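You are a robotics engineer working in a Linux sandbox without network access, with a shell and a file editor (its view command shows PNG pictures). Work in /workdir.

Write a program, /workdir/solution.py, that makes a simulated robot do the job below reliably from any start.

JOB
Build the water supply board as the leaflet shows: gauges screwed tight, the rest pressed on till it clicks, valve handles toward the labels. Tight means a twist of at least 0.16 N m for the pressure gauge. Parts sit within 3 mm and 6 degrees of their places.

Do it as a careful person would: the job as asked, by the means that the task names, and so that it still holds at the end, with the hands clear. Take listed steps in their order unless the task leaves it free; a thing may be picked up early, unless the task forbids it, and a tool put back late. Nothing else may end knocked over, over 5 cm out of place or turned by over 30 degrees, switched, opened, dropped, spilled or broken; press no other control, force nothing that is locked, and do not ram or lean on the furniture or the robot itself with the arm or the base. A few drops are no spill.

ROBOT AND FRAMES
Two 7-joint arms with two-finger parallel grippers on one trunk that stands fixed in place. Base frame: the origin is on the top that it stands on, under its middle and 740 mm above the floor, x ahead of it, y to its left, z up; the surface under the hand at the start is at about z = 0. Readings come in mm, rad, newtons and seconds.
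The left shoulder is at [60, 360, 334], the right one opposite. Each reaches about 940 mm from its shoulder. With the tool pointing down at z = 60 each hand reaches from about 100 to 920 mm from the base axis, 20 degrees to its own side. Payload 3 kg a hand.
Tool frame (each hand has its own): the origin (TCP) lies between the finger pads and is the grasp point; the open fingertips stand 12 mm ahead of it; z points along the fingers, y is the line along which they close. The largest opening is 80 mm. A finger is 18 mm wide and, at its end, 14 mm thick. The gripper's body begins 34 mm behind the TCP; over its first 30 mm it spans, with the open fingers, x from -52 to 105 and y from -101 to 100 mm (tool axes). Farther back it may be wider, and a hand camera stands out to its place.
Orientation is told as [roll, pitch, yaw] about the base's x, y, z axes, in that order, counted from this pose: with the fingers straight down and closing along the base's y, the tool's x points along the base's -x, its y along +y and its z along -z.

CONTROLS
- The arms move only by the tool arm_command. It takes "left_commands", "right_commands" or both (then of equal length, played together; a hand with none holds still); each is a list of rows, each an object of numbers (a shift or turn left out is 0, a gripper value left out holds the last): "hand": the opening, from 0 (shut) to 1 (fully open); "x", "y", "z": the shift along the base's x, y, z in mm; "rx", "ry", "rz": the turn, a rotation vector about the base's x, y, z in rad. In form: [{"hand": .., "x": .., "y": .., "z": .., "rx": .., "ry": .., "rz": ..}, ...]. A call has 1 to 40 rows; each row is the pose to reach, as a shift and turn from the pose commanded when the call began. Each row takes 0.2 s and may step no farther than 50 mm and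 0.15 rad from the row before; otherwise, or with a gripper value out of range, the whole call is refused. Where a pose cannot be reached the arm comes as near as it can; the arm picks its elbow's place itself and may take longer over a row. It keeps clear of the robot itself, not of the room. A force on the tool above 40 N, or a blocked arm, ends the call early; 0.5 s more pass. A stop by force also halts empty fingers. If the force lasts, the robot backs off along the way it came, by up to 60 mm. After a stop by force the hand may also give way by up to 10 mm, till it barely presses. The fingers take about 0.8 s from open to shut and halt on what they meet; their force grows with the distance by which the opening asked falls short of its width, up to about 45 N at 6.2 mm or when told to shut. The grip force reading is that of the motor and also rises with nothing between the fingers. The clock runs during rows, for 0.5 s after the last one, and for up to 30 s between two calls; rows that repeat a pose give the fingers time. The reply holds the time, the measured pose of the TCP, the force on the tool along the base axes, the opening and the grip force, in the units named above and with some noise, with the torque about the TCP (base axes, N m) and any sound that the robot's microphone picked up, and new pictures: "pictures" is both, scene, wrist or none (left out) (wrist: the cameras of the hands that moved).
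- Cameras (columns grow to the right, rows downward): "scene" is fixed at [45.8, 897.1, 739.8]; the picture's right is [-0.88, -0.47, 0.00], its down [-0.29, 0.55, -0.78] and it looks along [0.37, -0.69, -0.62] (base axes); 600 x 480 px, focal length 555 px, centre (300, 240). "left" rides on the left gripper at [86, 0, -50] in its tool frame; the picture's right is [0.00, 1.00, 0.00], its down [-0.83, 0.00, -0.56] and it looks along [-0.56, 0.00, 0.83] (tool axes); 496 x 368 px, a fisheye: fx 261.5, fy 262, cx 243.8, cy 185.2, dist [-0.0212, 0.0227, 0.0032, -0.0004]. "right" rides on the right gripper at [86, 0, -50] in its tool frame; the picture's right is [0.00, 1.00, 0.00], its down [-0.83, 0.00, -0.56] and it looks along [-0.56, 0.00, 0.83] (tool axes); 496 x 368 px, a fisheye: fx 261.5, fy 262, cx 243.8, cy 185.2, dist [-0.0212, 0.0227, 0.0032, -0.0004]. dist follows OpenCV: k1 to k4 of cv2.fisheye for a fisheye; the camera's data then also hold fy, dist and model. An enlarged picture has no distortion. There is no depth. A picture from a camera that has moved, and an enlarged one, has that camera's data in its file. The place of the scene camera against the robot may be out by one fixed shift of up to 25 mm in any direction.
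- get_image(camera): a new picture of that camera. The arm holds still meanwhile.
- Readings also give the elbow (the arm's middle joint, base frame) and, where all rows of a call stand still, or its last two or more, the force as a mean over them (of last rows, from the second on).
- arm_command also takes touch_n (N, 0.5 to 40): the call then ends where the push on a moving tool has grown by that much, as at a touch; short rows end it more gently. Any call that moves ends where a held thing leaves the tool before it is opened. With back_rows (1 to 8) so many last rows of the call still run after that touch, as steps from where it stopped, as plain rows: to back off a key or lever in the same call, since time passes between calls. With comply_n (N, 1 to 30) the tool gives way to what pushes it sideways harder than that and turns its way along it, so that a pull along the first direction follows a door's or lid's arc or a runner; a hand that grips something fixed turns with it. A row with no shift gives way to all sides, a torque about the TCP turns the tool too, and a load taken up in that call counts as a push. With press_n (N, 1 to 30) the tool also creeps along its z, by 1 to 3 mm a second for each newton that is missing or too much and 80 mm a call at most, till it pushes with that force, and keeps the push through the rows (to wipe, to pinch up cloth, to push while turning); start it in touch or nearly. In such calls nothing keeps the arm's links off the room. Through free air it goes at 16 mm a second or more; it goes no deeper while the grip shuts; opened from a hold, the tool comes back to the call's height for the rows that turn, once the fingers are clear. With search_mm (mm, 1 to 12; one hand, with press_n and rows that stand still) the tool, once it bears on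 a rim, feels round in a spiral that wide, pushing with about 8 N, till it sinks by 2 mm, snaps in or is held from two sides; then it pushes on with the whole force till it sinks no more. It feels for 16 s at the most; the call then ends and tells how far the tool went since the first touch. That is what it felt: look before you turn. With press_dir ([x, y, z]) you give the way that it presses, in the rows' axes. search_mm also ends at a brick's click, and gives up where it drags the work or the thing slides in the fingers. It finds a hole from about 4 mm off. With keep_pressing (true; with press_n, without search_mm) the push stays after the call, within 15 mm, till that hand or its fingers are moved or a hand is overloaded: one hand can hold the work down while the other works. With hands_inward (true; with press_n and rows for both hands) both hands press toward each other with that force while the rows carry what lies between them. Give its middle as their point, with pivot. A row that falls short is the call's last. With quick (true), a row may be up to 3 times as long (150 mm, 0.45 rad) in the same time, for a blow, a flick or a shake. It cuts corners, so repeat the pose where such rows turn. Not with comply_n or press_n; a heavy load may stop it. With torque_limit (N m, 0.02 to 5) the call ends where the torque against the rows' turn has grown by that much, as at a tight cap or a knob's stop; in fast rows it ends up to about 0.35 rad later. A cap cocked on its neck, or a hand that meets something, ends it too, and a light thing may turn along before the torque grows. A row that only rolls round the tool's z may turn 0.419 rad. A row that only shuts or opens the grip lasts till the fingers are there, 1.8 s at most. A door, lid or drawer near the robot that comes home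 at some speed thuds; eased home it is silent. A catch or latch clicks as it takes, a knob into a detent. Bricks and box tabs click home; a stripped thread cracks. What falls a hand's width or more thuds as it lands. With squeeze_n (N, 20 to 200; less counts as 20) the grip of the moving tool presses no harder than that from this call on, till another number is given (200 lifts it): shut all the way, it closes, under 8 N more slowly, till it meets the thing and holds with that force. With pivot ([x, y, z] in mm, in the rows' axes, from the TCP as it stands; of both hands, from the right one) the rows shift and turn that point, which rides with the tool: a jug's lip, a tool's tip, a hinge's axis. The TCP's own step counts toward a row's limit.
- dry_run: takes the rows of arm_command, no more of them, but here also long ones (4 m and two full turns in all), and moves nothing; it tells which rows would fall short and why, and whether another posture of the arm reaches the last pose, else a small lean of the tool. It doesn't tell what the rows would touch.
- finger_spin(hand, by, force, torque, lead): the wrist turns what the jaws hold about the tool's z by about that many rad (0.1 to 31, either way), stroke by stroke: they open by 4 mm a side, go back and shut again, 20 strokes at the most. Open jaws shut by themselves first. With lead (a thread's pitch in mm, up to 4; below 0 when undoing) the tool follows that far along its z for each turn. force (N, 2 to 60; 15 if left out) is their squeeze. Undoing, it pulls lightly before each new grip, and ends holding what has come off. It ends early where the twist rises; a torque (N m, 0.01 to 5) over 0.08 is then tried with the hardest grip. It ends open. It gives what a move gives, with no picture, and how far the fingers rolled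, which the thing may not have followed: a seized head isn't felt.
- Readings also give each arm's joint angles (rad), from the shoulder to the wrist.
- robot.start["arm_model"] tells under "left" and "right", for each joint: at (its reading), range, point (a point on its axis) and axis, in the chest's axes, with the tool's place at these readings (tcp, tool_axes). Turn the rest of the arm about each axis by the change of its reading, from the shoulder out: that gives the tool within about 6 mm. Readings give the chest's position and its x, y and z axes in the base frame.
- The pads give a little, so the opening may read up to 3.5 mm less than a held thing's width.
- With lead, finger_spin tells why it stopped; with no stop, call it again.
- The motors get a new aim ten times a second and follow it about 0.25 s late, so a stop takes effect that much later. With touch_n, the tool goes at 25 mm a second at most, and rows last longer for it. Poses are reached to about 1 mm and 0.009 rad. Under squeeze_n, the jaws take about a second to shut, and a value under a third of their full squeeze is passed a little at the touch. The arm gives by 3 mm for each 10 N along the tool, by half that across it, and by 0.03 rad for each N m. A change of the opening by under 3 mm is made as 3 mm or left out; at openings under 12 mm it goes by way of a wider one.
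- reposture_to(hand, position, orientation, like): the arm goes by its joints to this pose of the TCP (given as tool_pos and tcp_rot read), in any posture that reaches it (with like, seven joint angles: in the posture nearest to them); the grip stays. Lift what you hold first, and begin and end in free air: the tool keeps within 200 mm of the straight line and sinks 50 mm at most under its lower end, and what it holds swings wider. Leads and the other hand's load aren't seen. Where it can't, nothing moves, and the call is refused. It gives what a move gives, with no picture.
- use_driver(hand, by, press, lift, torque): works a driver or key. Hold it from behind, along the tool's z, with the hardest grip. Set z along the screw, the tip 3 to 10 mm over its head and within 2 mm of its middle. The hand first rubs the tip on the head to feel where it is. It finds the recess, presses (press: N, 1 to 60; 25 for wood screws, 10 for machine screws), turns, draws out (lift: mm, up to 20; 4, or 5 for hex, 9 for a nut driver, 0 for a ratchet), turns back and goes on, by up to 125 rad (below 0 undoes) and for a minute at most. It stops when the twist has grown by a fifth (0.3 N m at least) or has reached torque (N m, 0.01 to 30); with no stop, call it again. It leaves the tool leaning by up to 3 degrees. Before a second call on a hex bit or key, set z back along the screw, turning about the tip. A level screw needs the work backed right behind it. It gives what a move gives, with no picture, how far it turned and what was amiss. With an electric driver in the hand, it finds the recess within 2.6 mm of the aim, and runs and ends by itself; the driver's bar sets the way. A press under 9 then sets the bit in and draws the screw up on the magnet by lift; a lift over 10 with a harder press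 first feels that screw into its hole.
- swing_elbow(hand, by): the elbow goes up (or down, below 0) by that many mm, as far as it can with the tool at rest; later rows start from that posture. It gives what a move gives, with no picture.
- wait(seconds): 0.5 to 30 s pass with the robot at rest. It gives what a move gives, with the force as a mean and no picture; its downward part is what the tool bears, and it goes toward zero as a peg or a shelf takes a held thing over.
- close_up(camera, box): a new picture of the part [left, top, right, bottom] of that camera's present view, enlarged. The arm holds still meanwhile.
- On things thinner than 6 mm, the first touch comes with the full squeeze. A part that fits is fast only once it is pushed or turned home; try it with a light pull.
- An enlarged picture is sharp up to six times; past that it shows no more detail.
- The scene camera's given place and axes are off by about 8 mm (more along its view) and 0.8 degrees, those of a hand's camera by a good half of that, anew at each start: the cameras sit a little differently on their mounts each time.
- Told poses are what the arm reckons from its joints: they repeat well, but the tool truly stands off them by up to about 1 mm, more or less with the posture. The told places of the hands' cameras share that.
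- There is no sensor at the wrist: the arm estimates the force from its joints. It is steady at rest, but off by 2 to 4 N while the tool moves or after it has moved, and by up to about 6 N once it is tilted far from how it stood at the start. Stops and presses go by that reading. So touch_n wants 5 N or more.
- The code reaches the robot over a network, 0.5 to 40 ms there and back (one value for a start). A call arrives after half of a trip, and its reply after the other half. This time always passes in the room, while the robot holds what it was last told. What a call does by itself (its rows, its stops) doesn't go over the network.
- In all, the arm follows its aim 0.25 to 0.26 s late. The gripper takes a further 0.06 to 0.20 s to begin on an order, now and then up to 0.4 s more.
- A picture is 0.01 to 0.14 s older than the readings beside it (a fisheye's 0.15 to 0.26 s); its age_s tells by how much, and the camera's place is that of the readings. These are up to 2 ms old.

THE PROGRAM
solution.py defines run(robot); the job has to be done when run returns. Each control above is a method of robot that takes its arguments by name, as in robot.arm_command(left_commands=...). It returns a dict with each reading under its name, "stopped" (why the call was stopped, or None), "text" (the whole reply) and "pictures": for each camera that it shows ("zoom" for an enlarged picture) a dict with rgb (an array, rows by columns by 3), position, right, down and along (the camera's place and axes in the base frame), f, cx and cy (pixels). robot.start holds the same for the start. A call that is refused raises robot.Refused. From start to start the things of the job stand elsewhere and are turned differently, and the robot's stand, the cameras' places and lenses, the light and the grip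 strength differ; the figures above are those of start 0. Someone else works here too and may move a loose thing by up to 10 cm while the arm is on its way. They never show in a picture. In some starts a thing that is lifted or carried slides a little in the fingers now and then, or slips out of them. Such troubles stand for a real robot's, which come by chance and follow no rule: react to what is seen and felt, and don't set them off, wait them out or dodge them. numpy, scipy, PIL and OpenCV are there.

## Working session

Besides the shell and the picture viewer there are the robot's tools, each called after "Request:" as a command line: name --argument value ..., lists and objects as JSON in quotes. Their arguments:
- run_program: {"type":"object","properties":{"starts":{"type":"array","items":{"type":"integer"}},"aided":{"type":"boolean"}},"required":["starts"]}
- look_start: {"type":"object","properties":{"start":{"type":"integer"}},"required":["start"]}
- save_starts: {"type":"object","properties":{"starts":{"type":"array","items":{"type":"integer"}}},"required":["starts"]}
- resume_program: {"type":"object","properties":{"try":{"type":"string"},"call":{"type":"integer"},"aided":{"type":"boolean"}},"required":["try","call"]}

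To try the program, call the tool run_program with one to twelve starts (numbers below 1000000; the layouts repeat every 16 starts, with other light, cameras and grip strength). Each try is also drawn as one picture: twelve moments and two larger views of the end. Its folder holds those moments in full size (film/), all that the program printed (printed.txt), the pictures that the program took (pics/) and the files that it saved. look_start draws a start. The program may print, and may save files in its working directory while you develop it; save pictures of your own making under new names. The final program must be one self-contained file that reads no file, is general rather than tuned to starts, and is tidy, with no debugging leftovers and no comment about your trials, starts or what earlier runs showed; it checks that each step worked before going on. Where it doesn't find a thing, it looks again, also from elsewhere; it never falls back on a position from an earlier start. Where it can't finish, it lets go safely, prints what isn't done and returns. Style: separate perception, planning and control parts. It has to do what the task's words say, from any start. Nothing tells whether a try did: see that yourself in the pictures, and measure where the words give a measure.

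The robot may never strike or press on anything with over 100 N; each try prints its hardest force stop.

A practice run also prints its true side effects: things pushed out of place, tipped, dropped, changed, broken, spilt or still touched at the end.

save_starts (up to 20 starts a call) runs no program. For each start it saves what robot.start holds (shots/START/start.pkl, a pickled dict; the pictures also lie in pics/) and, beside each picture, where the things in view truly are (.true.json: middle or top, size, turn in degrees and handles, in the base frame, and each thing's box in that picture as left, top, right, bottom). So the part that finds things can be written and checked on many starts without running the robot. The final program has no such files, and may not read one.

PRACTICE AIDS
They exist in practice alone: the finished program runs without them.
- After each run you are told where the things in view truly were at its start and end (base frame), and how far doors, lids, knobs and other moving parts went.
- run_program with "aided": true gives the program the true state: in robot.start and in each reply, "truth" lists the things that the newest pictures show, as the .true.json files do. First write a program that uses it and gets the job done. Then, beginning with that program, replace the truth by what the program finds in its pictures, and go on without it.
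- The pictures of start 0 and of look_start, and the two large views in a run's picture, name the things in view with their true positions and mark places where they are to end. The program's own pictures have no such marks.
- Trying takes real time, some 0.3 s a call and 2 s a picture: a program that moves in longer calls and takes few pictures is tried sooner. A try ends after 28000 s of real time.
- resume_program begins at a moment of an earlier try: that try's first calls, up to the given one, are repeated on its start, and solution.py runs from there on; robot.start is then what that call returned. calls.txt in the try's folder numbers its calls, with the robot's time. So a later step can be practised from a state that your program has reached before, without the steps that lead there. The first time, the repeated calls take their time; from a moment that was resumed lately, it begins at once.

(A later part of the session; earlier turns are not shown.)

```bash
cd /workdir; cat src/25_kinematics.py src/30_vision.py
```

```text
# ======================================================================================================
# Kinematics
# ======================================================================================================

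def link(joint, angle):
    """The pose of a link in the one before it, for each angle."""
    angle = np.asarray(angle, float)
    c, s, zero = np.cos(angle), np.sin(angle), np.zeros(angle.shape)
    ct, st, offset = np.cos(LINK_TWIST[joint]), np.sin(LINK_TWIST[joint]), LINK_OFFSET[joint]
    entries = [c, -s, zero, zero + LINK_LENGTH[joint], s * ct, c * ct, zero - st, zero - st * offset,
               s * st, c * st, zero + ct, zero + ct * offset, zero, zero, zero, zero + 1]
    return np.stack(entries, -1).reshape(angle.shape + (4, 4))


def joint_signs(hand):
    return np.where(np.arange(7) % 2, (1, 1, 1, -1, 1, -1, 1), -SIDE[hand])


def arm_base(hand):
    return shift(60, 360 * SIDE[hand])


def link_poses(hand, joints):
    """The poses of the base, the seven links and the tool."""
    angles = joints * joint_signs(hand) + JOINT_ZERO
    poses = [arm_base(hand)]
    for joint in range(7):
        poses.append(poses[-1] @ link(joint, angles[..., joint]))
    return poses + [poses[-1] @ FLANGE_TO_TOOL]


def tool_pose(hand, joints):
    return link_poses(hand, joints)[-1]


def postures(hand, T, count=48):
    """Joint angles that bring the tool to a pose, in closed form for a spread of last-joint angles."""
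    last = np.linspace(JOINT_LOW[6], JOINT_HIGH[6], count + 2)[1:-1] * -SIDE[hand]
    wrist = inverse(arm_base(hand)) @ T @ inverse(FLANGE_TO_TOOL) @ np.linalg.inv(link(6, last))
    shoulder = np.einsum('nji,nj->ni', wrist[:, :3, :3], LINK_OFFSET[0] * UP - wrist[:, :3, 3])
    upper, lower, crank = LINK_OFFSET[2], LINK_OFFSET[4], LINK_LENGTH[3]
    a, b = np.hypot(upper, crank), np.hypot(lower, crank)
    found = []
    with np.errstate(invalid='ignore'):
        elbow = (np.arccos((a * a + b * b - (shoulder ** 2).sum(1)) / (2 * a * b))
                 + np.arctan2(upper, crank) + np.arctan2(lower, crank) - 2 * np.pi)
        seen = carry(np.linalg.inv(link(3, np.nan_to_num(elbow)) @ link(4, 0.0)), -upper * UP)
        rise = np.arcsin(seen[:, 2] / np.hypot(shoulder[:, 0], shoulder[:, 1]))
    for sixth in np.array([rise, np.pi - rise]) - heading(shoulder.T):
        fifth = heading(seen.T) - heading(np.einsum('nij,nj->in', link(5, sixth)[:, :3, :3], shoulder))
        R = wrist[:, :3, :3] @ (link(3, elbow) @ link(4, fifth) @ link(5, sixth))[:, :3, :3].transpose(0, 2, 1)
        for k in (1, -1):
            found.append(np.stack([np.arctan2(k * R[:, 1, 2], k * R[:, 0, 2]), k * np.arccos(R[:, 2, 2].clip(-1, 1)),
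                                   np.arctan2(k * R[:, 2, 1], -k * R[:, 2, 0]), elbow, fifth, sixth, last], 1))
    joints = ((np.concatenate(found) - JOINT_ZERO) * joint_signs(hand) - JOINT_LOW) % (2 * np.pi) + JOINT_LOW
    return joints[(joints <= JOINT_HIGH).all(1)]


BALL_RADII = np.array([ball[3] for balls in LINK_BALLS.values() for ball in balls], float)
BALL_LINKS = np.array([index for index, balls in LINK_BALLS.items() for _ in balls])


def ball_centres(hand, joints):
    poses = link_poses(hand, joints)
    return np.concatenate([carry(poses[index], np.array(balls)[:, :3]) for index, balls in LINK_BALLS.items()], -2)


def arm_body(hand, joints):
    """The links of an arm, without the hand."""
    balls = zip(ball_centres(hand, joints)[BALL_LINKS < 8], BALL_RADII)
    return Body(lathe('grey', (-r, 0.45 * r), (-0.4 * r, r), (0.4 * r, r), (r, 0.45 * r), sides=8).moved(pose(centre))
                for centre, r in balls)


FINGERS_DOWN = turn(EY, np.pi)
CAMERA_MOUNT = pose((86, 0, -50), axes_from((-0.562, 0, 0.827), EY))
FEET = {hand: ARM_FOOT.moved(arm_base(hand)) for hand in HANDS}
TRUNK = MAST + FEET['left'] + FEET['right']


# ======================================================================================================
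# Perception: pictures, colours and the fitting of models
# ======================================================================================================

@dataclass
class Calibration:
    """What is learnt about a camera: its true pose within the told one, and its colour cast."""
    offset: np.ndarray = field(default_factory=lambda: np.zeros(6))
    cast: np.ndarray = field(default_factory=lambda: np.zeros(3))


class View:
    """A picture together with the camera that took it, and the robot as it then stood in the way."""

    def __init__(self, picture, calibration, cover=NOTHING):
        self.rgb = np.ascontiguousarray(picture['rgb'])
        self.calibration, self.cover = calibration, cover
        u, _, vt = np.linalg.svd(np.array([picture['right'], picture['down'], picture['along']], float).T)
        self.told = pose(picture['position'], u @ vt)
        self.focal = np.array([picture['f'], picture.get('fy', picture['f'])], float)
        self.middle = np.array([picture['cx'], picture['cy']], float) - 0.5
        self.lens = picture.get('dist') if picture.get('model') == 'fisheye' else None
        self.size = np.array(self.rgb.shape[1::-1])
        self.level = np.log(np.median(self.rgb[::4, ::4, 1]) + 6.0)
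        self.update()

    def update(self):
        self.frame = self.told @ nudge(self.calibration.offset)
        self.eye = self.frame[:3, 3]

    def project(self, points):
        q = (points - self.eye) @ self.frame[:3, :3]
        if self.lens is None:
            return q[..., :2] / np.maximum(q[..., 2:], 1e-3) * self.focal + self.middle
        angle = np.minimum(np.arctan2(np.linalg.norm(q[..., :2], axis=-1), q[..., 2]), 1.6)
        radius = angle * np.polyval([*self.lens[::-1], 1], angle ** 2)
        return unit(q[..., :2]) * radius[..., None] * self.focal + self.middle

    def shows(self, points, border=2):
        uv = self.project(points)
        return ((uv >= border) & (uv <= self.size - 1 - border)).all(-1)

    def hides(self, points):
        return self.cover.blocks(self.eye, points)

    def grain(self, point):
        """The size of a pixel at that point."""
        return np.linalg.norm(point - self.eye) / self.focal[0]

    def sample(self, points, blur=0.0):
        """The colours at a two-dimensional array of points, blurred by so many pixels."""
        uv = self.project(points).astype(np.float32)
        rgb = cv2.GaussianBlur(self.rgb, (0, 0), blur) if blur > 0.5 else self.rgb
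        return cv2.remap(rgb, uv[..., 0], uv[..., 1], cv2.INTER_LINEAR, borderMode=cv2.BORDER_REPLICATE)

    def colours(self, points, blur=0.0):
        return classify(self.sample(points, blur), self.calibration.cast, self.level)


def classify(rgb, cast, level):
    """How much each pixel looks like each material, from 0 to 1."""
    logs = np.log(rgb + np.float32(6)) - cast.astype(np.float32)
    red, yellow = logs[..., 0] - logs[..., 1], logs[..., 1] - logs[..., 2]
    light = logs[..., 1] - np.float32(level)
    glare = ramp(rgb[..., 0].astype(np.float32), 235, 252)
    plain = ramp(np.hypot(red, yellow), 0.45, 0.2)
    return {'brass': ramp(yellow - red + 0.15 * glare, 0.18, 0.42) * ramp(yellow + 0.3 * glare, 0.3, 0.5),
            'copper': ramp(red, 0.3, 0.45) * ramp(yellow, 0.12, 0.3) * ramp(yellow - red, 0.35, 0.15),
            'red': ramp(red - 0.8 * yellow, 0.2, 0.5),
            'blue': ramp(-red - yellow, 0.25, 0.55),
            'wood': ramp(red + yellow, 0.15, 0.35) * ramp(red + yellow, 0.95, 0.7),
            'black': ramp(light, 0.0, -0.9) * plain,
            'white': ramp(light, -0.1, 0.5) * plain,
            'paper': ramp(red + yellow, 0.42, 0.12)}


def outlines(body, eye, project):
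    """The solids from far to near, boards first, each with the corners on its outline and their projections."""
    found = []
    depth = np.linalg.norm(body.centres - eye, axis=1) + [1e4 * (s.colour == 'wood') for s in body.solids]
    for k in np.argsort(-depth):
        solid = body.solids[k]
        flat = project(solid.corners)
        hull = cv2.convexHull(flat.astype(np.float32), returnPoints=False)[:, 0]
        found.append((solid, solid.corners[hull], flat[hull]))
    return found


def outline_points(body, others, view, spacing):
    """Points on the visible colour edges of a body: place, outward direction, colours inside and outside."""
    ahead = body.centres.mean(0) - view.eye
    axes = axes_from(ahead, view.frame[:3, 0])

    def project(points):
        q = (points - view.eye) @ axes
        return q[:, :2] / np.maximum(q[:, 2:], 1.0) * np.linalg.norm(ahead)

    drawn = outlines(body + others, view.eye, project)
    own = {id(solid) for solid in body.solids}
    points, outward, owner = [], [], []
    for k, (solid, corners, flat) in enumerate(drawn):
        if id(solid) in own and solid.colour != 'grey':
            run = np.cumsum(np.linalg.norm(np.roll(flat, -1, 0) - flat, axis=1))
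            marks = np.arange(spacing / 2, run[-1], spacing)
            side = np.searchsorted(run, marks)
            part = (run[side] - marks) / np.diff(run, prepend=0)[side]
            start, end = corners[side], corners[(side + 1) % len(corners)]
            points.append(end + (start - end) * part[:, None])
            outward.append(unit(np.cross(end - start, points[-1] - view.eye)))
            owner += [k] * len(marks)
    points, outward, owner = np.concatenate(points), np.concatenate(outward), np.array(owner)
    probes = project(np.concatenate([points - 0.2 * outward, points + 0.7 * outward]))
    front = np.full(len(probes), -1)
    for k, (_, _, flat) in enumerate(drawn):
        sides = np.roll(flat, -1, 0) - flat
        normals = np.stack([sides[:, 1], -sides[:, 0]], 1)
        front[(probes @ normals.T <= (normals * flat).sum(1)).all(1)] = k
    inner, outer = front.reshape(2, -1)
    names = np.array([solid.colour for solid, _, _ in drawn] + [''])
    keep = (inner <= owner) & (outer < owner) & (names[outer] != names[owner]) & view.shows(points, 4)
    keep &= ~view.hides(points)
    return points[keep], outward[keep], names[owner[keep]], names[outer[keep]]


@dataclass
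class Edges:
    """Outline points of a model, and where a picture shows the matching edges."""
    view: View
    points: np.ndarray
    pixels: np.ndarray
    normals: np.ndarray
    strength: np.ndarray
    noise: float

    def misfit(self, motion):
        """How far each point lies from its edge once the model has made this motion."""
        return ((self.view.project(carry(motion, self.points)) - self.pixels) * self.normals).sum(1)


def find_edges(body, others, view, span, spacing):
    """Looks for the edge of each outline point within span of it."""
    grain = view.grain(body.centres.mean(0))
    points, outward, inside, outside = outline_points(body, others, view, max(spacing, 1.5 * grain))
    if len(points) < 6:
        return None
    step, width = max(0.5 * grain, span / 12), 4
    count = int(np.ceil(span / step)) + 1
    offsets = np.arange(0.5 - count - width, count + width) * step
    seen = view.colours(points[:, None] + outward[:, None] * offsets[:, None], max(0.6, 0.6 * step / grain))
    profile = np.zeros((len(points), len(offsets)), np.float32)
    for colour, likeness in seen.items():
        profile[inside == colour] += likeness[inside == colour]
        profile[outside == colour] -= likeness[outside == colour]
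    profile[np.isin(outside, list(seen))] /= 2
    kernel = np.array([[0.15, 0.25, 0.3, 0.3, -0.3, -0.3, -0.25, -0.15]], np.float32)
    drop = cv2.filter2D(profile, -1, kernel)[:, width:width + 2 * count + 1]
    places = np.arange(-count, count + 1) * step
    best = np.argmax((drop * (1 - 0.3 * (places / places[-1]) ** 2))[:, 1:-1], 1) + 1
    before, peak, after = (drop[np.arange(len(best)), best + k] for k in (-1, 0, 1))
    between = np.clip(0.5 * (after - before) / np.maximum(2 * peak - before - after, 1e-3), -1, 1)
    edge = points + outward * (places[best] + between * step)[:, None]
    along = np.cross(outward, unit(points - view.eye))
    pixels = view.project(edge)
    tangent, across = view.project(edge + along) - pixels, view.project(edge + outward) - pixels
    normals = np.stack([tangent[:, 1], -tangent[:, 0]], 1)
    normals /= (normals * across).sum(1, keepdims=True)
    return Edges(view, points, pixels, normals, np.clip(peak, 0, 1), np.hypot(0.3, 0.5 * grain))


def solve(misfit, weights, scale, start, spread, rounds=3):
    """Robust Gauss-Newton steps from start; spread says how far each unknown is expected from zero."""
    x, deltas = start.copy(), np.diag(np.minimum(spread, 1.0) * 1e-3)
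    slope = np.stack([(misfit(x + d) - misfit(x)) / d.sum() for d in deltas], 1)
    for _ in range(rounds):
        residual = misfit(x)
        w = weights / (1 + (residual / scale) ** 2)
        x -= np.linalg.solve(slope.T * w @ slope + np.diag(spread ** -2.0),
                             slope.T @ (w * residual) + x / spread ** 2)
    return x


def edge_weights(edges, span):
    """The weight of each edge, and the misfit at which it counts half."""
    weights = np.concatenate([ramp(e.strength, 0.1, 0.6) / e.noise ** 2 / 6 for e in edges])
    scale = np.concatenate([np.full(len(e.points), max(e.noise, span / 4)) for e in edges])
    return weights, scale


def agreement(edges, motion):
    """The share of the outline that the picture confirms."""
    close = ramp(np.abs(edges.misfit(motion)), 3 * edges.noise + 0.3, edges.noise + 0.3)
    return float(np.mean(close * ramp(edges.strength, 0.1, 0.4)))


def fit_pose(body, T, views, others, spread, spans=(6, 4, 2.5, 1.5), axes=None):
    """Fits a body to the edges in the views, starting at pose T.

    spread is the leeway along and about the given axes (else the base's), about the body's middle.
    Several views may each be a little off, as the arms are. Returns the pose and how well the views agree.
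    """
    pivot = pose(carry(T, body.centres.mean(0)), axes)
    local = inverse(pivot) @ T
    spacing = max(1.5, np.ptp(body.corners(), axis=0).max() / 60)
    spread = np.r_[spread, np.full(2 * len(views), 0.3 if len(views) > 1 else 0.001)]

    def placed(x, k):
        return pose(views[k].frame[:3, :2] @ x[6 + 2 * k:8 + 2 * k]) @ pivot @ nudge(x) @ local

    x, score = np.zeros(len(spread)), 0.0
    for span in spans:
        found = {k: find_edges(body.moved(placed(x, k)), others, view, span, spacing) for k, view in enumerate(views)}
        edges = {k: e for k, e in found.items() if e}
        if not edges:
            break
        back = {k: inverse(placed(x, k)) for k in edges}
        x = solve(lambda y: np.concatenate([e.misfit(placed(y, k) @ back[k]) for k, e in edges.items()]),
                  *edge_weights(edges.values(), span), x, spread)
        score = np.average([agreement(e, placed(x, k) @ back[k]) for k, e in edges.items()],
                           weights=[len(e.points) for e in edges.values()])
    return pivot @ nudge(x) @ local, score


class Plan:
    """A square of a level plane, as a grid on which pictures and models are compared."""

    def __init__(self, centre, half, step):
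        self.centre, self.step, self.count = np.asarray(centre, float), step, int(np.ceil(half / step))
        ticks = np.arange(-self.count, self.count + 1) * step
        self.points = self.centre + np.stack([*np.meshgrid(ticks, ticks), np.zeros((len(ticks),) * 2)], -1)

    def cell(self, points, eye):
        """Where the rays from the eye through the points meet the grid, in cells from its middle."""
        rays = points - eye
        hits = eye[:2] + rays[..., :2] * (self.centre[2] - eye[2]) / np.minimum(rays[..., 2:], -1.0)
        return (hits - self.centre[:2]) / self.step

    def draw(self, body, eye, palette, count=None):
        """A picture of a body on the grid, with a channel for each colour of the palette."""
        count = self.count if count is None else count
        canvas = np.zeros((2 * count + 1, 2 * count + 1, len(palette)), np.uint8)
        for solid, _, flat in outlines(body, eye, lambda points: self.cell(points, eye)):
            paint = [1 if solid.colour == colour or colour == 'any' else 0 for colour in palette]
            cv2.fillConvexPoly(canvas, np.round(np.clip(flat + count, -2000, 2000) * 16).astype(np.int32),
                               paint, shift=4)
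        return canvas

    def colours(self, view):
        return view.colours(self.points, 0.4 * self.step / view.grain(self.centre))
```

```bash
cd /workdir; cat src/35_perception.py
```

```text
# ======================================================================================================
# Perception: finding the board and the parts
# ======================================================================================================

WOOD = np.array([0.19, 0.0, -0.26])
BARE_WOOD = np.stack(np.meshgrid(np.linspace(-30, -5, 12), np.linspace(-160, 160, 60), [BOARD_TOP]), -1)[:, :, 0]


def match(body, turns, plan, evidence, palette, heights=(0.0,)):
    """Tries a body in each orientation all over the plan.

    evidence holds, for each view, its eye and a picture on the plan that speaks for (above zero) or against
    each colour of the palette. heights are those tried for the body's lowest point.
    Returns (score, pose) for each orientation, best first; the score is an area.
    """
    corners = body.corners()
    middle = (corners.min(0) + corners.max(0)) / 2
    count = int(1.35 * np.linalg.norm(corners - middle, axis=1).max() / plan.step) + 2
    padded = [cv2.copyMakeBorder(e, *[count] * 4, cv2.BORDER_CONSTANT) for _, e in evidence]
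    lookups, found = {}, []
    for orientation in turns:
        rest = round((carry(orientation, middle)[2] - carry(orientation, corners)[:, 2].min()) / 2) * 2
        centred = orientation @ pose(-middle)
        placed = body.moved(pose(plan.centre) @ centred)
        maps = [cv2.matchTemplate(picture, plan.draw(placed, eye, palette, count).astype(np.float32), cv2.TM_CCORR)
                for (eye, _), picture in zip(evidence, padded)]
        best = (-np.inf, None)
        for height in heights:
            z = rest + height
            if z not in lookups:
                places = plan.points * (1, 1, 0) + z * UP
                lookups[z] = places, [(plan.cell(places, eye) + plan.count).astype(np.float32) for eye, _ in evidence]
            places, cells = lookups[z]
            total = sum(cv2.remap(m, c, None, cv2.INTER_LINEAR) for m, c in zip(maps, cells))
            _, score, _, (column, row) = cv2.minMaxLoc(total)
            score *= plan.step ** 2 / len(maps) * (1 - 0.001 * height)
            if score > best[0]:
                best = (score, pose(places[row, column]) @ centred)
        found.append(best)
    return sorted(found, key=lambda entry: -entry[0])


def find_board(view):
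    """The rough pose of the board from its wood and its coloured labels, or None."""
    plan = Plan((330, 0, BOARD_TOP), 420, 4)
    seen, palette = plan.colours(view), ('wood', 'red', 'blue')
    evidence = np.stack([seen['wood'] - 0.5, 6 * seen['red'], 6 * seen['blue'] + seen['paper']], -1)
    evidence = (evidence * view.shows(plan.points)[..., None]).astype(np.float32)
    turns = [turn(UP, yaw) for yaw in np.arange(-60, 61, 2) * DEG]
    score, T = match(BOARD_BASE + BOARD_LABELS, turns, plan, [(view.eye, evidence)], palette)[0]
    return shift(z=-T[2, 3]) @ T if score > 20000 else None


def calibrate(board, views):
    """Finds the board's pose and each camera's true pose and colour cast from views of the labels.

    Returns the pose and how well each view agrees with it.
    """
    cameras = list({id(view.calibration): view.calibration for view in views}.values())
    for camera in cameras:
        wood = [np.log(view.sample(carry(board, BARE_WOOD), 1.0) + 6.0).reshape(-1, 3)
                for view in views if view.calibration is camera]
        logs = np.concatenate(wood)
        camera.cast = np.median(logs - logs[:, 1:2], axis=0) - WOOD

    def placed(x):
        for camera, offset in zip(cameras, x[4:].reshape(-1, 6)):
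            camera.offset = offset.copy()
        for view in views:
            view.update()
        return board @ pose(x[:3]) @ turn(UP, x[3])

    def misfit(x):
        motion = placed(x) @ back
        return np.concatenate([e.misfit(motion) for e in edges])

    spread = np.array([20, 20, 0.3, 0.1] + [5, 5, 10, 0.01, 0.01, 0.01] * len(cameras))
    x = np.r_[np.zeros(4), np.concatenate([camera.offset for camera in cameras])]
    for span in (16, 13, 9, 6, 4, 3, 2, 1.5):
        back = inverse(placed(x))
        found = [find_edges(BOARD_LABELS.moved(placed(x)), BOARD_BASE.moved(placed(x)), view, span, 4)
                 for view in views]
        edges = [e for e in found if e]
        x = solve(misfit, *edge_weights(edges, span), x, spread)
    board = placed(x)
    return board, [agreement(e, board @ back) if e else 0.0 for e in found]


PART_COLOURS = ('brass', 'red', 'blue', 'black', 'white', 'wood')
DOUBT = 0.4


class Patch:
    """What some views show of a square of the bench, less what the known things account for."""

    def __init__(self, centre, half, step, views, known):
        self.plan, self.eyes = Plan(centre, half, step), [view.eye for view in views]
        self.evidence = []
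        for view in views:
            open_to_view = view.shows(self.plan.points)
            if open_to_view.any():
                open_to_view[open_to_view] = ~view.hides(self.plan.points[open_to_view])
            self.evidence.append({colour: (likeness - np.float32(DOUBT)) * open_to_view
                                  for colour, likeness in self.plan.colours(view).items() if colour in PART_COLOURS})
        self.discount(known)

    def merge(self):
        """Lays the views together, as if all were seen from straight above."""
        stacks = {colour: np.array([evidence[colour] for evidence in self.evidence]) for colour in PART_COLOURS}
        self.evidence = [{colour: (stack.sum(0) / (stack != 0).sum(0).clip(1, None)).astype(np.float32)
                          for colour, stack in stacks.items()}]
        self.eyes = [self.plan.centre + 1e5 * UP]
        return self

    def masks(self, body):
        for eye, evidence in zip(self.eyes, self.evidence):
            yield cv2.dilate(self.plan.draw(body, eye, ('any',)), np.ones((3, 3), np.uint8)) > 0, evidence

    def discount(self, body):
        near = body.near(self.plan.centre, 1.5 * self.plan.count * self.plan.step + 40)
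        for mask, evidence in self.masks(Body(s for s in near.solids if s.colour != 'wood')):
            for picture in evidence.values():
                picture[mask] = 0

    def forget(self, body, colours):
        for mask, evidence in self.masks(body):
            for colour in colours:
                evidence[colour][mask] = -DOUBT

    def amount(self, colour):
        """The largest area of a colour that any view shows."""
        return max((evidence[colour] > 0).sum() for evidence in self.evidence) * self.plan.step ** 2

    def search(self, kind, turns):
        """The best score and pose for a kind of part in each of these orientations, best first."""
        pictures = [(eye, np.stack([evidence[c] * weight for c, weight in kind.colours.items()], -1))
                    for eye, evidence in zip(self.eyes, self.evidence)]
        return match(kind.body, turns, self.plan, pictures, tuple(kind.colours), (0, 5, 10, 16))

    def confirms(self, part):
        """Whether a part's colours show where they should: one of them plainly, and all but white, which may lie
        in the shade, a little."""
        palette = tuple(part.kind.colours)
        counts, sums = np.full(len(palette), 1e-3), np.zeros(len(palette))
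        for eye, evidence in zip(self.eyes, self.evidence):
            pictures = np.stack([evidence[colour] for colour in palette], -1)
            masks = self.plan.draw(part.body, eye, palette) * (pictures != 0)
            counts += masks.sum((0, 1))
            sums += (masks * (pictures + DOUBT)).sum((0, 1))
        shares = {colour: total / count for colour, total, count in zip(palette, sums, counts)
                  if count * self.plan.step ** 2 > 100 * len(self.eyes)}
        part.dbg = {k: round(v, 2) for k, v in shares.items()}
        return (max(shares.get('brass', 0), shares.get('white', 0)) > 0.5
                and all(share > 0.22 for colour, share in shares.items() if colour != 'white'))


def settle(part, known):
    """Sets a part down on the bench or the wood under it; one that is round is turned to have its x on top."""
    corners = part.body.corners()
    gaps = corners[:, 2].copy()
    for solid in known.solids:
        if solid.colour == 'wood':
            over = (np.abs(carry(inverse(solid.frame), corners)) < solid.half - 3)[:, :2].all(1)
            gaps[over] = np.minimum(gaps, corners[:, 2] - solid.corners[:, 2].max())[over]
    if abs(gaps.min()) < 7:
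        part.pose = shift(z=-gaps.min()) @ part.pose
    if part.kind.is_round:
        part.pose = part.pose @ turn(UP, heading(part.pose[2]))
    return part


def refine(part, views, known):
    """Finds how a part rests near where it is thought to be. Returns None if the views don't bear it out."""
    kind = part.kind
    patch = Patch(part.centre, 1.2 * kind.radius + 10, max(1.2, kind.radius / 60), views, known)
    near = known.near(part.centre, kind.radius + 30)
    leans = (0, 0.3, -0.3, np.pi, np.pi + 0.3, np.pi - 0.3) if kind in VALVES.values() else (0,)
    turns = kind.rests if kind.is_round else [pose(axes=part.pose[:3, :3]) @ turn(EX, lean) for lean in leans]
    ranked = patch.search(kind, turns)
    if ranked[0][0] <= 0:
        return None
    fits = [fit_pose(kind.body, T, views, near, (6, 6, 3, 0.001, 0.001, 0.3))
            for score, T in ranked[:6] if score > 0.6 * ranked[0][0]]
    score, T = ranked[0]
    for _ in range(6):
        better = patch.search(kind, [pose(axes=T[:3, :3]) @ turn(axis, side * 6 / kind.radius)
                                     for axis in np.eye(3)[:2 if kind.is_round else 3] for side in (1, -1)])[0]
        if better[0] < 1.01 * score:
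            break
        score, T = better
    starts = [T, max(fits, key=lambda fit: fit[1])[0]]
    leaning = [fit_pose(kind.body, start, views, near, (6, 6, 4, 0.2, 0.2, 0.2)) for start in starts]
    part = Part(kind, *max(fits + [(T, agreed - 0.06) for T, agreed in leaning], key=lambda fit: fit[1]))
    ok = patch.confirms(part)
    if DEBUG: print('     refine', kind.name, part.centre.round(), round(tilt_of(part.pose)), round(part.certainty, 2), part.dbg, ok)
    return settle(part, near) if part.certainty > 0.3 and ok else None


DEBUG = False


def clear_views(body, views, count=3):
    """The few views that together show a body best."""
    points = body.centres
    merits = np.array([(view.shows(points) & ~view.hides(points)) * unit(view.eye - points)[:, 2] ** 3
                       / view.grain(points.mean(0)) for view in views])
    need, chosen = np.ones(len(points)), []
    while len(chosen) < count and (merits @ need).max() > 0:
        best = np.argmax(merits @ need)
        need[merits[best] > 0] /= 3
        merits[best] = 0
        chosen.append(views[best])
    return chosen


def find_parts(patch, views, known, kinds):
    """The parts of these kinds that a patch shows."""
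    found = []
    for kind in kinds:
        for _ in range(5):
            if any(patch.amount(colour) < 50 for colour in kind.colours if colour in ROW_X):
                break
            score, T = patch.search(kind, kind.rests)[0]
            if DEBUG: print('   rough', kind.name, round(score), carry(T, kind.middle).round(), round(tilt_of(T)))
            if score < kind.least_score:
                break
            rough = Part(kind, T)
            best = clear_views(rough.body, views, 5 if kind in HEADERS.values() else 3)
            part = refine(rough, best, known) if best else None
            if part:
                known += part.body
                found.append(part)
            elif kind is not STOP:
                patch.forget(rough.body, set(kind.colours) - {'brass'})
                continue
            patch.discount((part or rough).body)
    return found


def find_pegboard(patch, views, known):
    """The pose of the pegboard, from its wood, or None."""
    seen = patch.evidence[0]
    evidence = (np.maximum(seen['wood'], seen['brass'] / 2) * (known.distance(patch.plan.points) > 3))[..., None]
    turns = [turn(UP, yaw) for yaw in np.arange(-90, 90, 4) * DEG]
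    score, T = match(PEGBOARD_PLATE, turns, patch.plan, [(patch.eyes[0], evidence)], ('wood',))[0]
    if score < 8000:
        return None
    return fit_pose(PEGBOARD_PLATE, shift(z=-T[2, 3]) @ T, clear_views(PEGBOARD.moved(T), views, 5), known,
                    (10, 10, 0.01, 1e-4, 1e-4, 0.1), (10, 6, 4, 3))[0]


def fit_held(part, tool, views, others):
    """The pose of a held part, which lies centred between the pads, and how well the views agree."""
    closing = tool[:3, 1]
    axes = np.roll(axes_from(closing, part.pose[:3, 2] + 0.01 * tool[:3, 2]), -1, axis=1)
    spin = 0.001 if part.kind.is_round else 0.2
    fits = [fit_pose(part.kind.body, part.pose, views, others, (4, 1.5, 5, 0.002, swing, spin), spans, axes)
            for swing, spans in ((0.002, (7, 5, 3, 2, 1.2)), (0.2, (12, 8, 5, 3, 2, 1.2)))]
    return fits[1] if fits[1][1] > fits[0][1] + 0.05 else fits[0]


class Tile:
    """A square of the bench and the enlarged pictures taken of it."""

    def __init__(self, centre, half, furniture):
        self.centre, self.half, self.views = centre, half, []
        points = Plan(centre, half - 10, (half - 10) / 2.999).points.reshape(-1, 3)
        self.points = points[furniture.distance(points) > 12]
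        self.times_seen = np.zeros(len(self.points))

    def holds(self, point, border=0):
        return np.abs(point - self.centre)[:2].max() < self.half + border

    def unseen(self):
        return self.points[self.times_seen < 2]

    def is_seen(self):
        return len(self.unseen()) <= 2

    def gains_by(self, view):
        """Whether an enlargement of this view would add much."""
        sight, points = view.eye - self.centre, self.unseen()
        if self.is_seen() or unit(sight)[2] < np.sin(52 * DEG) or not view.shows(self.centre, 70):
            return False
        return (all(angle_between(sight, other.eye - self.centre) > 22 * DEG for other in self.views)
                and np.mean(view.shows(points) & ~view.hides(points)) > 0.8)

    def add(self, view):
        self.views.append(view)
        self.times_seen += view.shows(self.points) & ~view.hides(self.points)
```

```bash
cd /workdir; cat src/40_planning.py
```

```text
# ======================================================================================================
# Planning
# ======================================================================================================

class Bench:
    """What is known of the workplace."""

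    def __init__(self, board):
        self.board = board
        self.pegboard = NOTHING
        self.loose = []
        self.fitted = {}

    def seat(self, place):
        return self.board @ shift(ROW_X[place.row], 0, CLIP_FLOOR) @ place.seat

    def missing(self, kind):
        """How many parts of a kind are still needed and not yet found."""
        needed = sum(place.kind is kind and place not in self.fitted for step in STEPS for place in step)
        return max(0, needed - sum(part.kind is kind for part in self.loose))

    def furniture(self):
        return (LEAFLET + NEXT_BENCH).moved(self.board)

    def supports(self):
        return (BENCH_TOP + BOARD_BASE).moved(self.board) + self.pegboard

    def things(self, but=()):
        """All that lies on the bench."""
        parts = [part for part in [*self.fitted.values(), *self.loose] if part not in but]
        return sum((part.body for part in parts), (BOARD_BASE + BOARD_LABELS).moved(self.board) + self.pegboard)

    def obstacles(self, but=()):
        return self.things(but) + self.furniture() + BENCH_TOP.moved(self.board)

    def lane(self):
        """Where things are carried: so that one that slips doesn't fall far, nor off the bench."""
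        return Body([block('', *zip(BENCH_LOW + 50, BENCH_HIGH - 50), (0, 300))]).moved(self.board)

    def finished(self):
        """The parts as they will stand on the finished board."""
        return sum((place.kind.body.moved(self.seat(place)) for step in STEPS for place in step), NOTHING)

    def grid(self, pitch, border):
        """Points spread over the bench top."""
        xs, ys = (np.linspace(low + border, high - border, int(round((high - low - 2 * border) / pitch)) + 1)
                  for low, high in zip(BENCH_LOW, BENCH_HIGH))
        return carry(self.board, np.array([(x, y, 0) for y in ys for x in xs]))


JOINT_WEIGHT = np.array([1.2, 1.2, 0.8, 0.8, 0.5, 0.5, 0.3])
HOME = np.array([0.0, -0.45, 0.0, 2.2, 0.0, 1.35, 0.0])
PARKED = np.array([-0.85, -0.3, 0.0, 2.0, 0.0, 1.44, 0.0])
ROOM_LOW, ROOM_HIGH = np.array([-330, -880, 0]), np.array([950, 880, 1150])
MARGIN = 12


def joint_distance(a, b):
    return np.linalg.norm((a - b) * JOINT_WEIGHT, axis=-1)


def strain(joints):
    """How awkward a posture is: joints near their ends, or the elbow and the forearm twisted."""
    to_end = np.minimum(joints - JOINT_LOW, JOINT_HIGH - joints)
    return (0.15 / (to_end + 0.02)).sum(-1) + 0.25 * joints[..., 2] ** 2 + 0.1 * joints[..., 4] ** 2


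class Space:
    """The room of one arm while the other rests.

    In transit all of the arm stays above the floor height, and its load within the lane.
    """

    def __init__(self, hand, obstacles, other_joints, load=NOTHING, lane=NOTHING, floor=68):
        self.hand, self.lane, self.floor = hand, lane, floor
        self.tall = Body(s for s in (obstacles + MAST + FEET[OTHER[hand]]).solids if s.corners[:, 2].max() > floor)
        self.other = ball_centres(OTHER[hand], other_joints)
        load = load.skin(25) if load.solids else np.zeros((0, 3))
        self.load = load[np.unique(np.round(load / 16), axis=0, return_index=True)[1]]
        self.radii = np.r_[BALL_RADII, np.full(len(self.load), 10.0)]
        self.links = np.r_[BALL_LINKS, np.full(len(self.load), 8)]

    def beside(self, other_joints):
        space = copy.copy(self)
        space.other = ball_centres(OTHER[self.hand], other_joints)
        return space

    def room(self, joints, with_hand=True):
        """For each posture, the least distance from the arm to anything."""
        centres = np.concatenate([ball_centres(self.hand, joints), carry(tool_pose(self.hand, joints), self.load)], 1)
        chosen = self.links < (9 if with_hand else 8)
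        centres, radii, links = centres[:, chosen], self.radii[chosen], self.links[chosen]
        gaps = np.minimum(self.tall.distance(centres, 120), (ROOM_HIGH - centres).min(-1))
        gaps = np.minimum(gaps, (centres - ROOM_LOW).min(-1))
        gaps[:, links > 2] = np.minimum(gaps, centres[..., 2] - self.floor + MARGIN)[:, links > 2]
        gaps[:, links > 4] = np.minimum(gaps[:, links > 4], FEET[self.hand].distance(centres[:, links > 4], 120))
        for mine, theirs, their_radii in ((links >= 7, centres[:, links <= 3], radii[links <= 3]),
                                          (links > 2, self.other[None], BALL_RADII)):
            apart = np.linalg.norm(centres[:, mine, None] - theirs[:, None], axis=-1) - their_radii
            gaps[:, mine] = np.minimum(gaps[:, mine], apart.min(-1))
        room = (gaps - radii).min(1)
        if with_hand and len(self.load):
            room = np.minimum(room, 2 * MARGIN - self.lane.distance(centres[:, -len(self.load):].mean(1), 500))
        return room

    def reach(self, path, near):
        """The best posture at the first pose from which the tool can go straight through the others.

        Returns its cost and the postures at all the poses, or None.
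        """
        options = postures(self.hand, path[0])
        if len(options):
            options = options[self.room(options) > MARGIN]
        if not len(options):
            return None
        chain, cost = [options], strain(options) + joint_distance(options, near)
        for T in path[1:]:
            further = postures(self.hand, T, 144)
            if not len(further):
                return None
            steps = joint_distance(chain[-1][:, None], further)
            chain.append(further[steps.argmin(1)])
            blocked = (steps.min(1) > 0.8) | (self.room(chain[-1], with_hand=False) < MARGIN)
            cost = cost + strain(chain[-1]) / len(path) + 100 * blocked
        best = cost.argmin()
        return (cost[best], [options[best] for options in chain]) if cost[best] < 12 else None

    def route(self, start, goal, chance, direct=True):
        """Postures to pass through, the goal last, or None."""
        ends = np.array([start, goal])
        margin = min(MARGIN, self.room(ends).min() - 2)

        def free(a, b):
            count = int(joint_distance(a, b) / 0.03) + 3
            return self.room(np.linspace(a, b, count)).min() > margin

        if direct and free(start, goal):
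            return [goal]
        for scatter in (0.15, 0.35, 0.6):
            along, homeward = chance.uniform(-0.3, 1.3, (150, 1)).clip(0, 1), chance.uniform(0, 1, (150, 1))
            vias = start + along * (goal - start)
            vias += homeward * (HOME - vias) * (0.5, 1, 1, 1, 1, 1, 0) + chance.normal(0, scatter, vias.shape)
            vias = vias.clip(JOINT_LOW + 0.15, JOINT_HIGH - 0.15)
            nodes = np.concatenate([ends, vias[self.room(vias) > 3 * MARGIN][:45]])
            lengths = joint_distance(nodes[:, None], nodes) + 0.2
            lengths[0, 1] = lengths[1, 0] = 0
            checked = set()
            for _ in range(150):
                before = dijkstra(lengths, indices=0, return_predecessors=True)[1]
                if before[1] < 0:
                    break
                way = [1]
                while way[0]:
                    way.insert(0, before[way[0]])
                for a, b in zip(way, way[1:]):
                    if (a, b) not in checked and not free(nodes[a], nodes[b]):
                        lengths[a, b] = lengths[b, a] = 0
                        break
                    checked.add((a, b))
                else:
                    return list(nodes[way[1:]])
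        return None


def plan_look(space, near, points, distance, blockers, earlier=(), azimuths=range(0, 360, 30), elevations=(56, 72)):
    """A posture from which the hand's camera sees the points, from another side than the earlier eyes did."""
    target, options = points.mean(0), []
    for azimuth, elevation in itertools.product(azimuths, elevations):
        level = carry(turn(UP, azimuth * DEG), EX)
        outward = level * np.cos(elevation * DEG) + UP * np.sin(elevation * DEG)
        eye = target + distance * outward
        if eye[0] < 70:
            continue
        apart = min([angle_between(outward, other - target) for other in earlier], default=np.pi)
        fault = 12 * blockers.blocks(eye, points).mean() + 8 * ramp(apart, 55 * DEG, 10 * DEG)
        for roll in (0, 50, -50):
            camera = pose(eye, axes_from(-outward, np.cross(level, UP))) @ turn(UP, roll * DEG)
            options.append((fault + abs(roll) / 100, camera @ inverse(CAMERA_MOUNT)))
    best = (np.inf, None)
    for fault, T in sorted(options, key=lambda option: option[0]):
        found = space.reach([T], near) if fault + 1 < best[0] else None
        if found and fault + found[0] < best[0]:
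            best = (fault + found[0], found[1][0])
    return best[1]


@dataclass(eq=False)
class Grasp:
    """The tool's pose in a part's frame, and the width that the fingers find there."""
    local: np.ndarray
    width: float
    upright: bool = False
    merit: float = 0.0
    spare: float = 12.0

    @property
    def opening(self):
        return self.width + self.spare


@lru_cache(maxsize=None)
def hand_skin(opening):
    """Points on the fingers, and on the rest of the hand."""
    solids = hand_body(opening).solids
    return Body(solids[:4]).skin(6), Body(solids[4:]).skin(14)


def hand_room(poses, opening, obstacles):
    """For each tool pose, the least distance to the obstacles from the fingers and from the rest of the hand."""
    return [obstacles.distance(carry(poses, points), 20).min(-1) for points in hand_skin(round(opening))]


def upright_grasps(kind):
    """The grasps from above by which a part can be fitted. Those are best that show the camera a valve's handle."""
    point, width = kind.upright
    yaws = (0, 180) if kind in HEADERS.values() else range(-165, 181, 15)
    return [Grasp(pose(point) @ turn(UP, (yaw + 180) * DEG) @ FINGERS_DOWN, width, True,
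                  10.0 - (0 if kind.is_round else abs(yaw) / 90)) for yaw in yaws]


def side_grasps(part):
    """All other grasps that come down on a part steeply enough."""
    up = part.pose[2, :3]
    angles = np.arange(0, 360, 15) * DEG
    rays = np.stack([np.cos(angles), np.sin(angles), 0 * angles], 1)
    across = [(np.cross(UP, ray), ray * np.sin(lean) + UP * np.cos(lean)) for ray in rays for lean in angles[:13]]
    along = [(UP, ray) for ray in rays]
    grasps = []
    for holds, ways, base in ((part.kind.grips, across, 0.0), (part.kind.pinches, along, -3.0)):
        ways = [(closing, outward) for closing, outward in ways
                if outward @ up > np.cos(50 * DEG) and abs(closing @ up) < np.sin(33 * DEG)]
        for (rank, (point, width)), (closing, outward), flip, rise in itertools.product(
                enumerate(holds), ways, (1, -1), (3.5, 7)):
            local = pose(point + rise * outward, axes_from(-outward, flip * np.cross(outward, closing)))
            merit = base - 0.25 * rank - 0.3 * rise - 3 * angle_between(outward, up) - 4 * abs(closing @ up)
            grasps.append(Grasp(local, width, merit=merit))
    return grasps


def approach(T):
    """The way down to a tool pose: from above it, by a point behind it."""
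    behind = T @ shift(z=-40)
    return [shift(z=T[2, 3] + 110 - behind[2, 3]) @ behind, behind, T]


def free_grasps(part, obstacles):
    """The grasps of a resting part for which the hand has room, best first."""
    grasps = [g for g in upright_grasps(part.kind) if (part.pose @ g.local)[2, 2] < -np.cos(50 * DEG)]
    grasps += side_grasps(part)
    obstacles, found = obstacles.near(part.centre, 330), []
    for width in {grasp.width for grasp in grasps}:
        group = [grasp for grasp in grasps if grasp.width == width]
        fingers, rest = hand_room(np.array([grasp.local for grasp in group]), width + 6, part.kind.body)
        group = list(itertools.compress(group, (fingers > 1) & (rest > 3)))
        for spare in (12, 7) if group else ():
            poses = part.pose @ np.array([grasp.local for grasp in group])
            fingers, rest = hand_room(poses, width + spare, obstacles)
            merits = 1.2 * np.minimum(fingers, 3.3) + 0.4 * np.minimum(rest, 12) + 0.25 * spare
            found += [replace(grasp, merit=grasp.merit + merit, spare=spare)
                      for grasp, merit, ok in zip(group, merits, (fingers > 0.8) & (rest > 3)) if ok]
    for grasp in sorted(found, key=lambda grasp: -grasp.merit):
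        way = np.array(approach(part.pose @ grasp.local))
        if min(room.min() for room in hand_room(np.r_[way[:2], way[2:] @ shift(z=-18)], grasp.opening, obstacles)) > 1:
            yield grasp


def taking_grasps(grasps, held):
    """Those of the grasps by which the other hand can take over a part so held, best first.

    Fingers that close across the giver's are best: between them the two pairs of pads set the part straight.
    """
    if not grasps:
        return []
    poses = inverse(held.local) @ np.array([grasp.local for grasp in grasps])
    giver = hand_body(held.width) + Body(hand_body(held.opening).solids[:4])
    rooms = np.array([hand_room(shift(z=-away) @ poses @ shift(z=-back), opening, giver)
                      for opening, back, away in ((grasps[0].width, 0, 0), (grasps[0].width, 0, -20),
                                                  (grasps[0].opening, 0, 0), (grasps[0].opening, 20, 0))])
    fingers, rest = rooms.min(0)
    merits = (np.minimum(fingers, 4) + 0.2 * np.minimum(rest, 15) - 5 * np.abs(poses[:, 1, 1])
              + [grasp.merit for grasp in grasps])
    return [grasps[k] for k in np.argsort(-merits, kind='stable') if fingers[k] > 2 and rest[k] > 6]


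def seating_grasps(bench, place):
    """For each hand, the upright grasps with which it can reach a place."""
    grasps, found = upright_grasps(place.kind), {}
    for hand in HANDS:
        space = Space(hand, bench.obstacles(), PARKED)
        if place.kind.is_round:
            found[hand] = grasps if plan_seatings(bench, space, grasps[0], place, HOME) else []
        else:
            found[hand] = [grasp for grasp in grasps if plan_seatings(bench, space, grasp, place, HOME)]
    return found


@dataclass
class Pick:
    hand: str
    part: Part
    grasp: Grasp
    posture: np.ndarray

    @property
    def tool(self):
        return self.part.pose @ self.grasp.local

    def resembles(self, other):
        move, rotation = difference(self.tool, other.tool)
        return self.hand == other.hand and np.linalg.norm(move) < 12 and np.linalg.norm(rotation) < 20 * DEG


def plan_picks(part, obstacles, finals=None):
    """Ways to pick up a part, best first.

    With finals, the grasps by which each hand can fit it, only those that are one of them or lead to one.
    """
    def serves(hand, grasp):
        if finals is None:
            return True
        if grasp.upright:
            return any(np.allclose(grasp.local, final.local) for final in finals[hand])
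        return bool(taking_grasps(finals[OTHER[hand]], grasp))

    spaces = {hand: Space(hand, obstacles, PARKED) for hand in HANDS}
    for grasp in itertools.islice(free_grasps(part, obstacles + TRUNK), 250):
        reached = {hand: spaces[hand].reach(approach(part.pose @ grasp.local), HOME) for hand in HANDS}
        for hand in sorted(filter(reached.get, HANDS), key=lambda hand: reached[hand][0]):
            if serves(hand, grasp):
                yield Pick(hand, part, grasp, reached[hand][1][0])


@dataclass
class Hold:
    """A part in a hand: how it is held, and an orientation in which it can be put down."""
    kind: Kind
    grasp: Grasp
    attitude: np.ndarray

    def part(self, tool):
        return Part(self.kind, tool @ inverse(self.grasp.local))


@dataclass
class Meeting:
    giving_posture: np.ndarray
    taking_posture: np.ndarray
    grasp: Grasp


STAND_OFF = shift(z=-70)


def plan_meetings(bench, giver, hold, finals, near):
    """Ways for the hands to meet over the bench, so that the other takes the part upright; best first."""
    taker, obstacles = OTHER[giver], bench.obstacles()
    spots = bench.grid(90, 130)
    over_board = BOARD_BASE.moved(bench.board).distance(spots) < 40
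    faults = np.abs(spots - (380, 0, 0)) @ (1 / 250, 1 / 300, 0) + 1.2 * over_board
    faults += 10 * ((bench.furniture() + TRUNK).distance(spots, 150) < 130)
    options = []
    for (rank, grasp), k, yaw, tip, height in itertools.product(
            enumerate(taking_grasps(finals, hold.grasp)[:4]), np.argsort(faults)[:8],
            (0, 30, -30, 60, -60), (0, 25, -25), (175, 260)):
        fault = faults[k] + 0.6 * rank + abs(yaw) / 90 + abs(tip) / 60 + height / 120
        options.append((fault, grasp, pose(spots[k] + height * UP) @ turn(UP, yaw * DEG) @ turn(EX, tip * DEG)))
    options.sort(key=lambda option: option[0])
    spaces = {hand: Space(hand, obstacles, PARKED) for hand in HANDS}
    for batch in range(0, min(len(options), 1200), 60):
        found = []
        for fault, grasp, spot in options[batch:batch + 60]:
            a, b = hold.grasp.local[:3, 2], grasp.local[:3, 2]
            between = pose(grasp.local[:3, 3], axes_from(a + b + 0.01 * hold.grasp.local[:3, 0], a - b))
            T = spot @ pose(axes=axes_from(-UP, -SIDE[giver] * EY)) @ inverse(between)
            giving = spaces[giver].reach([T @ hold.grasp.local, T @ hold.grasp.local @ STAND_OFF], near)
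            if giving:
                space = spaces[taker].beside(giving[1][0])
                taking = space.reach([T @ grasp.local @ STAND_OFF, T @ grasp.local], HOME)
                if taking:
                    found.append((fault + giving[0] + taking[0], Meeting(giving[1][0], taking[1][0], grasp)))
        yield from (meeting for _, meeting in sorted(found, key=lambda entry: entry[0])[:3])


def plan_seatings(bench, space, grasp, place, near):
    """Ways to bring a held part down on its place, best first, as (posture above it, the part's pose)."""
    obstacles, found = bench.obstacles(), []
    for yaw in range(0, 360, 30) if place.kind.is_round else (0,):
        seat = bench.seat(place) @ turn(UP, yaw * DEG)
        T = seat @ grasp.local
        if min(hand_room(T, grasp.opening, obstacles)) > 1.5:
            reached = space.reach([shift(z=110) @ T, shift(z=40) @ T, T], near)
            if reached:
                found.append((reached[0], reached[1][0], seat))
    return [entry[1:] for entry in sorted(found, key=lambda entry: entry[0])]


def plan_put_downs(bench, space, hold, tool):
    """Ways to lay a held part on a free spot of the bench, best first, as (posture above it, the part's pose)."""
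    spots, obstacles = bench.grid(45, 70), bench.obstacles() + TRUNK
    around = bench.things() + bench.finished() + bench.furniture() + TRUNK
    room = np.minimum(around.distance(spots + 12 * UP, 200) - 0.6 * hold.kind.radius, 85)
    order = np.argsort(np.linalg.norm(spots - tool[:3, 3], axis=1) / 25 - room)
    for spot in spots[order[:40]]:
        found = []
        for yaw in range(0, 360, 30):
            T = turn(UP, yaw * DEG) @ pose(axes=hold.attitude) @ pose(-hold.kind.middle)
            T = pose(spot - carry(T, hold.kind.body.corners())[:, 2].min() * UP) @ T
            at = T @ hold.grasp.local
            clear = around.distance(carry(T, hold.kind.body.skin(12))).min() > 10
            if clear and hand_room(at, hold.grasp.opening, obstacles)[1] > 5:
                reached = space.reach(approach(at), HOME)
                if reached:
                    found.append((reached[0], reached[1][0], T))
        if found:
            yield min(found, key=lambda entry: entry[0])[1:]
```

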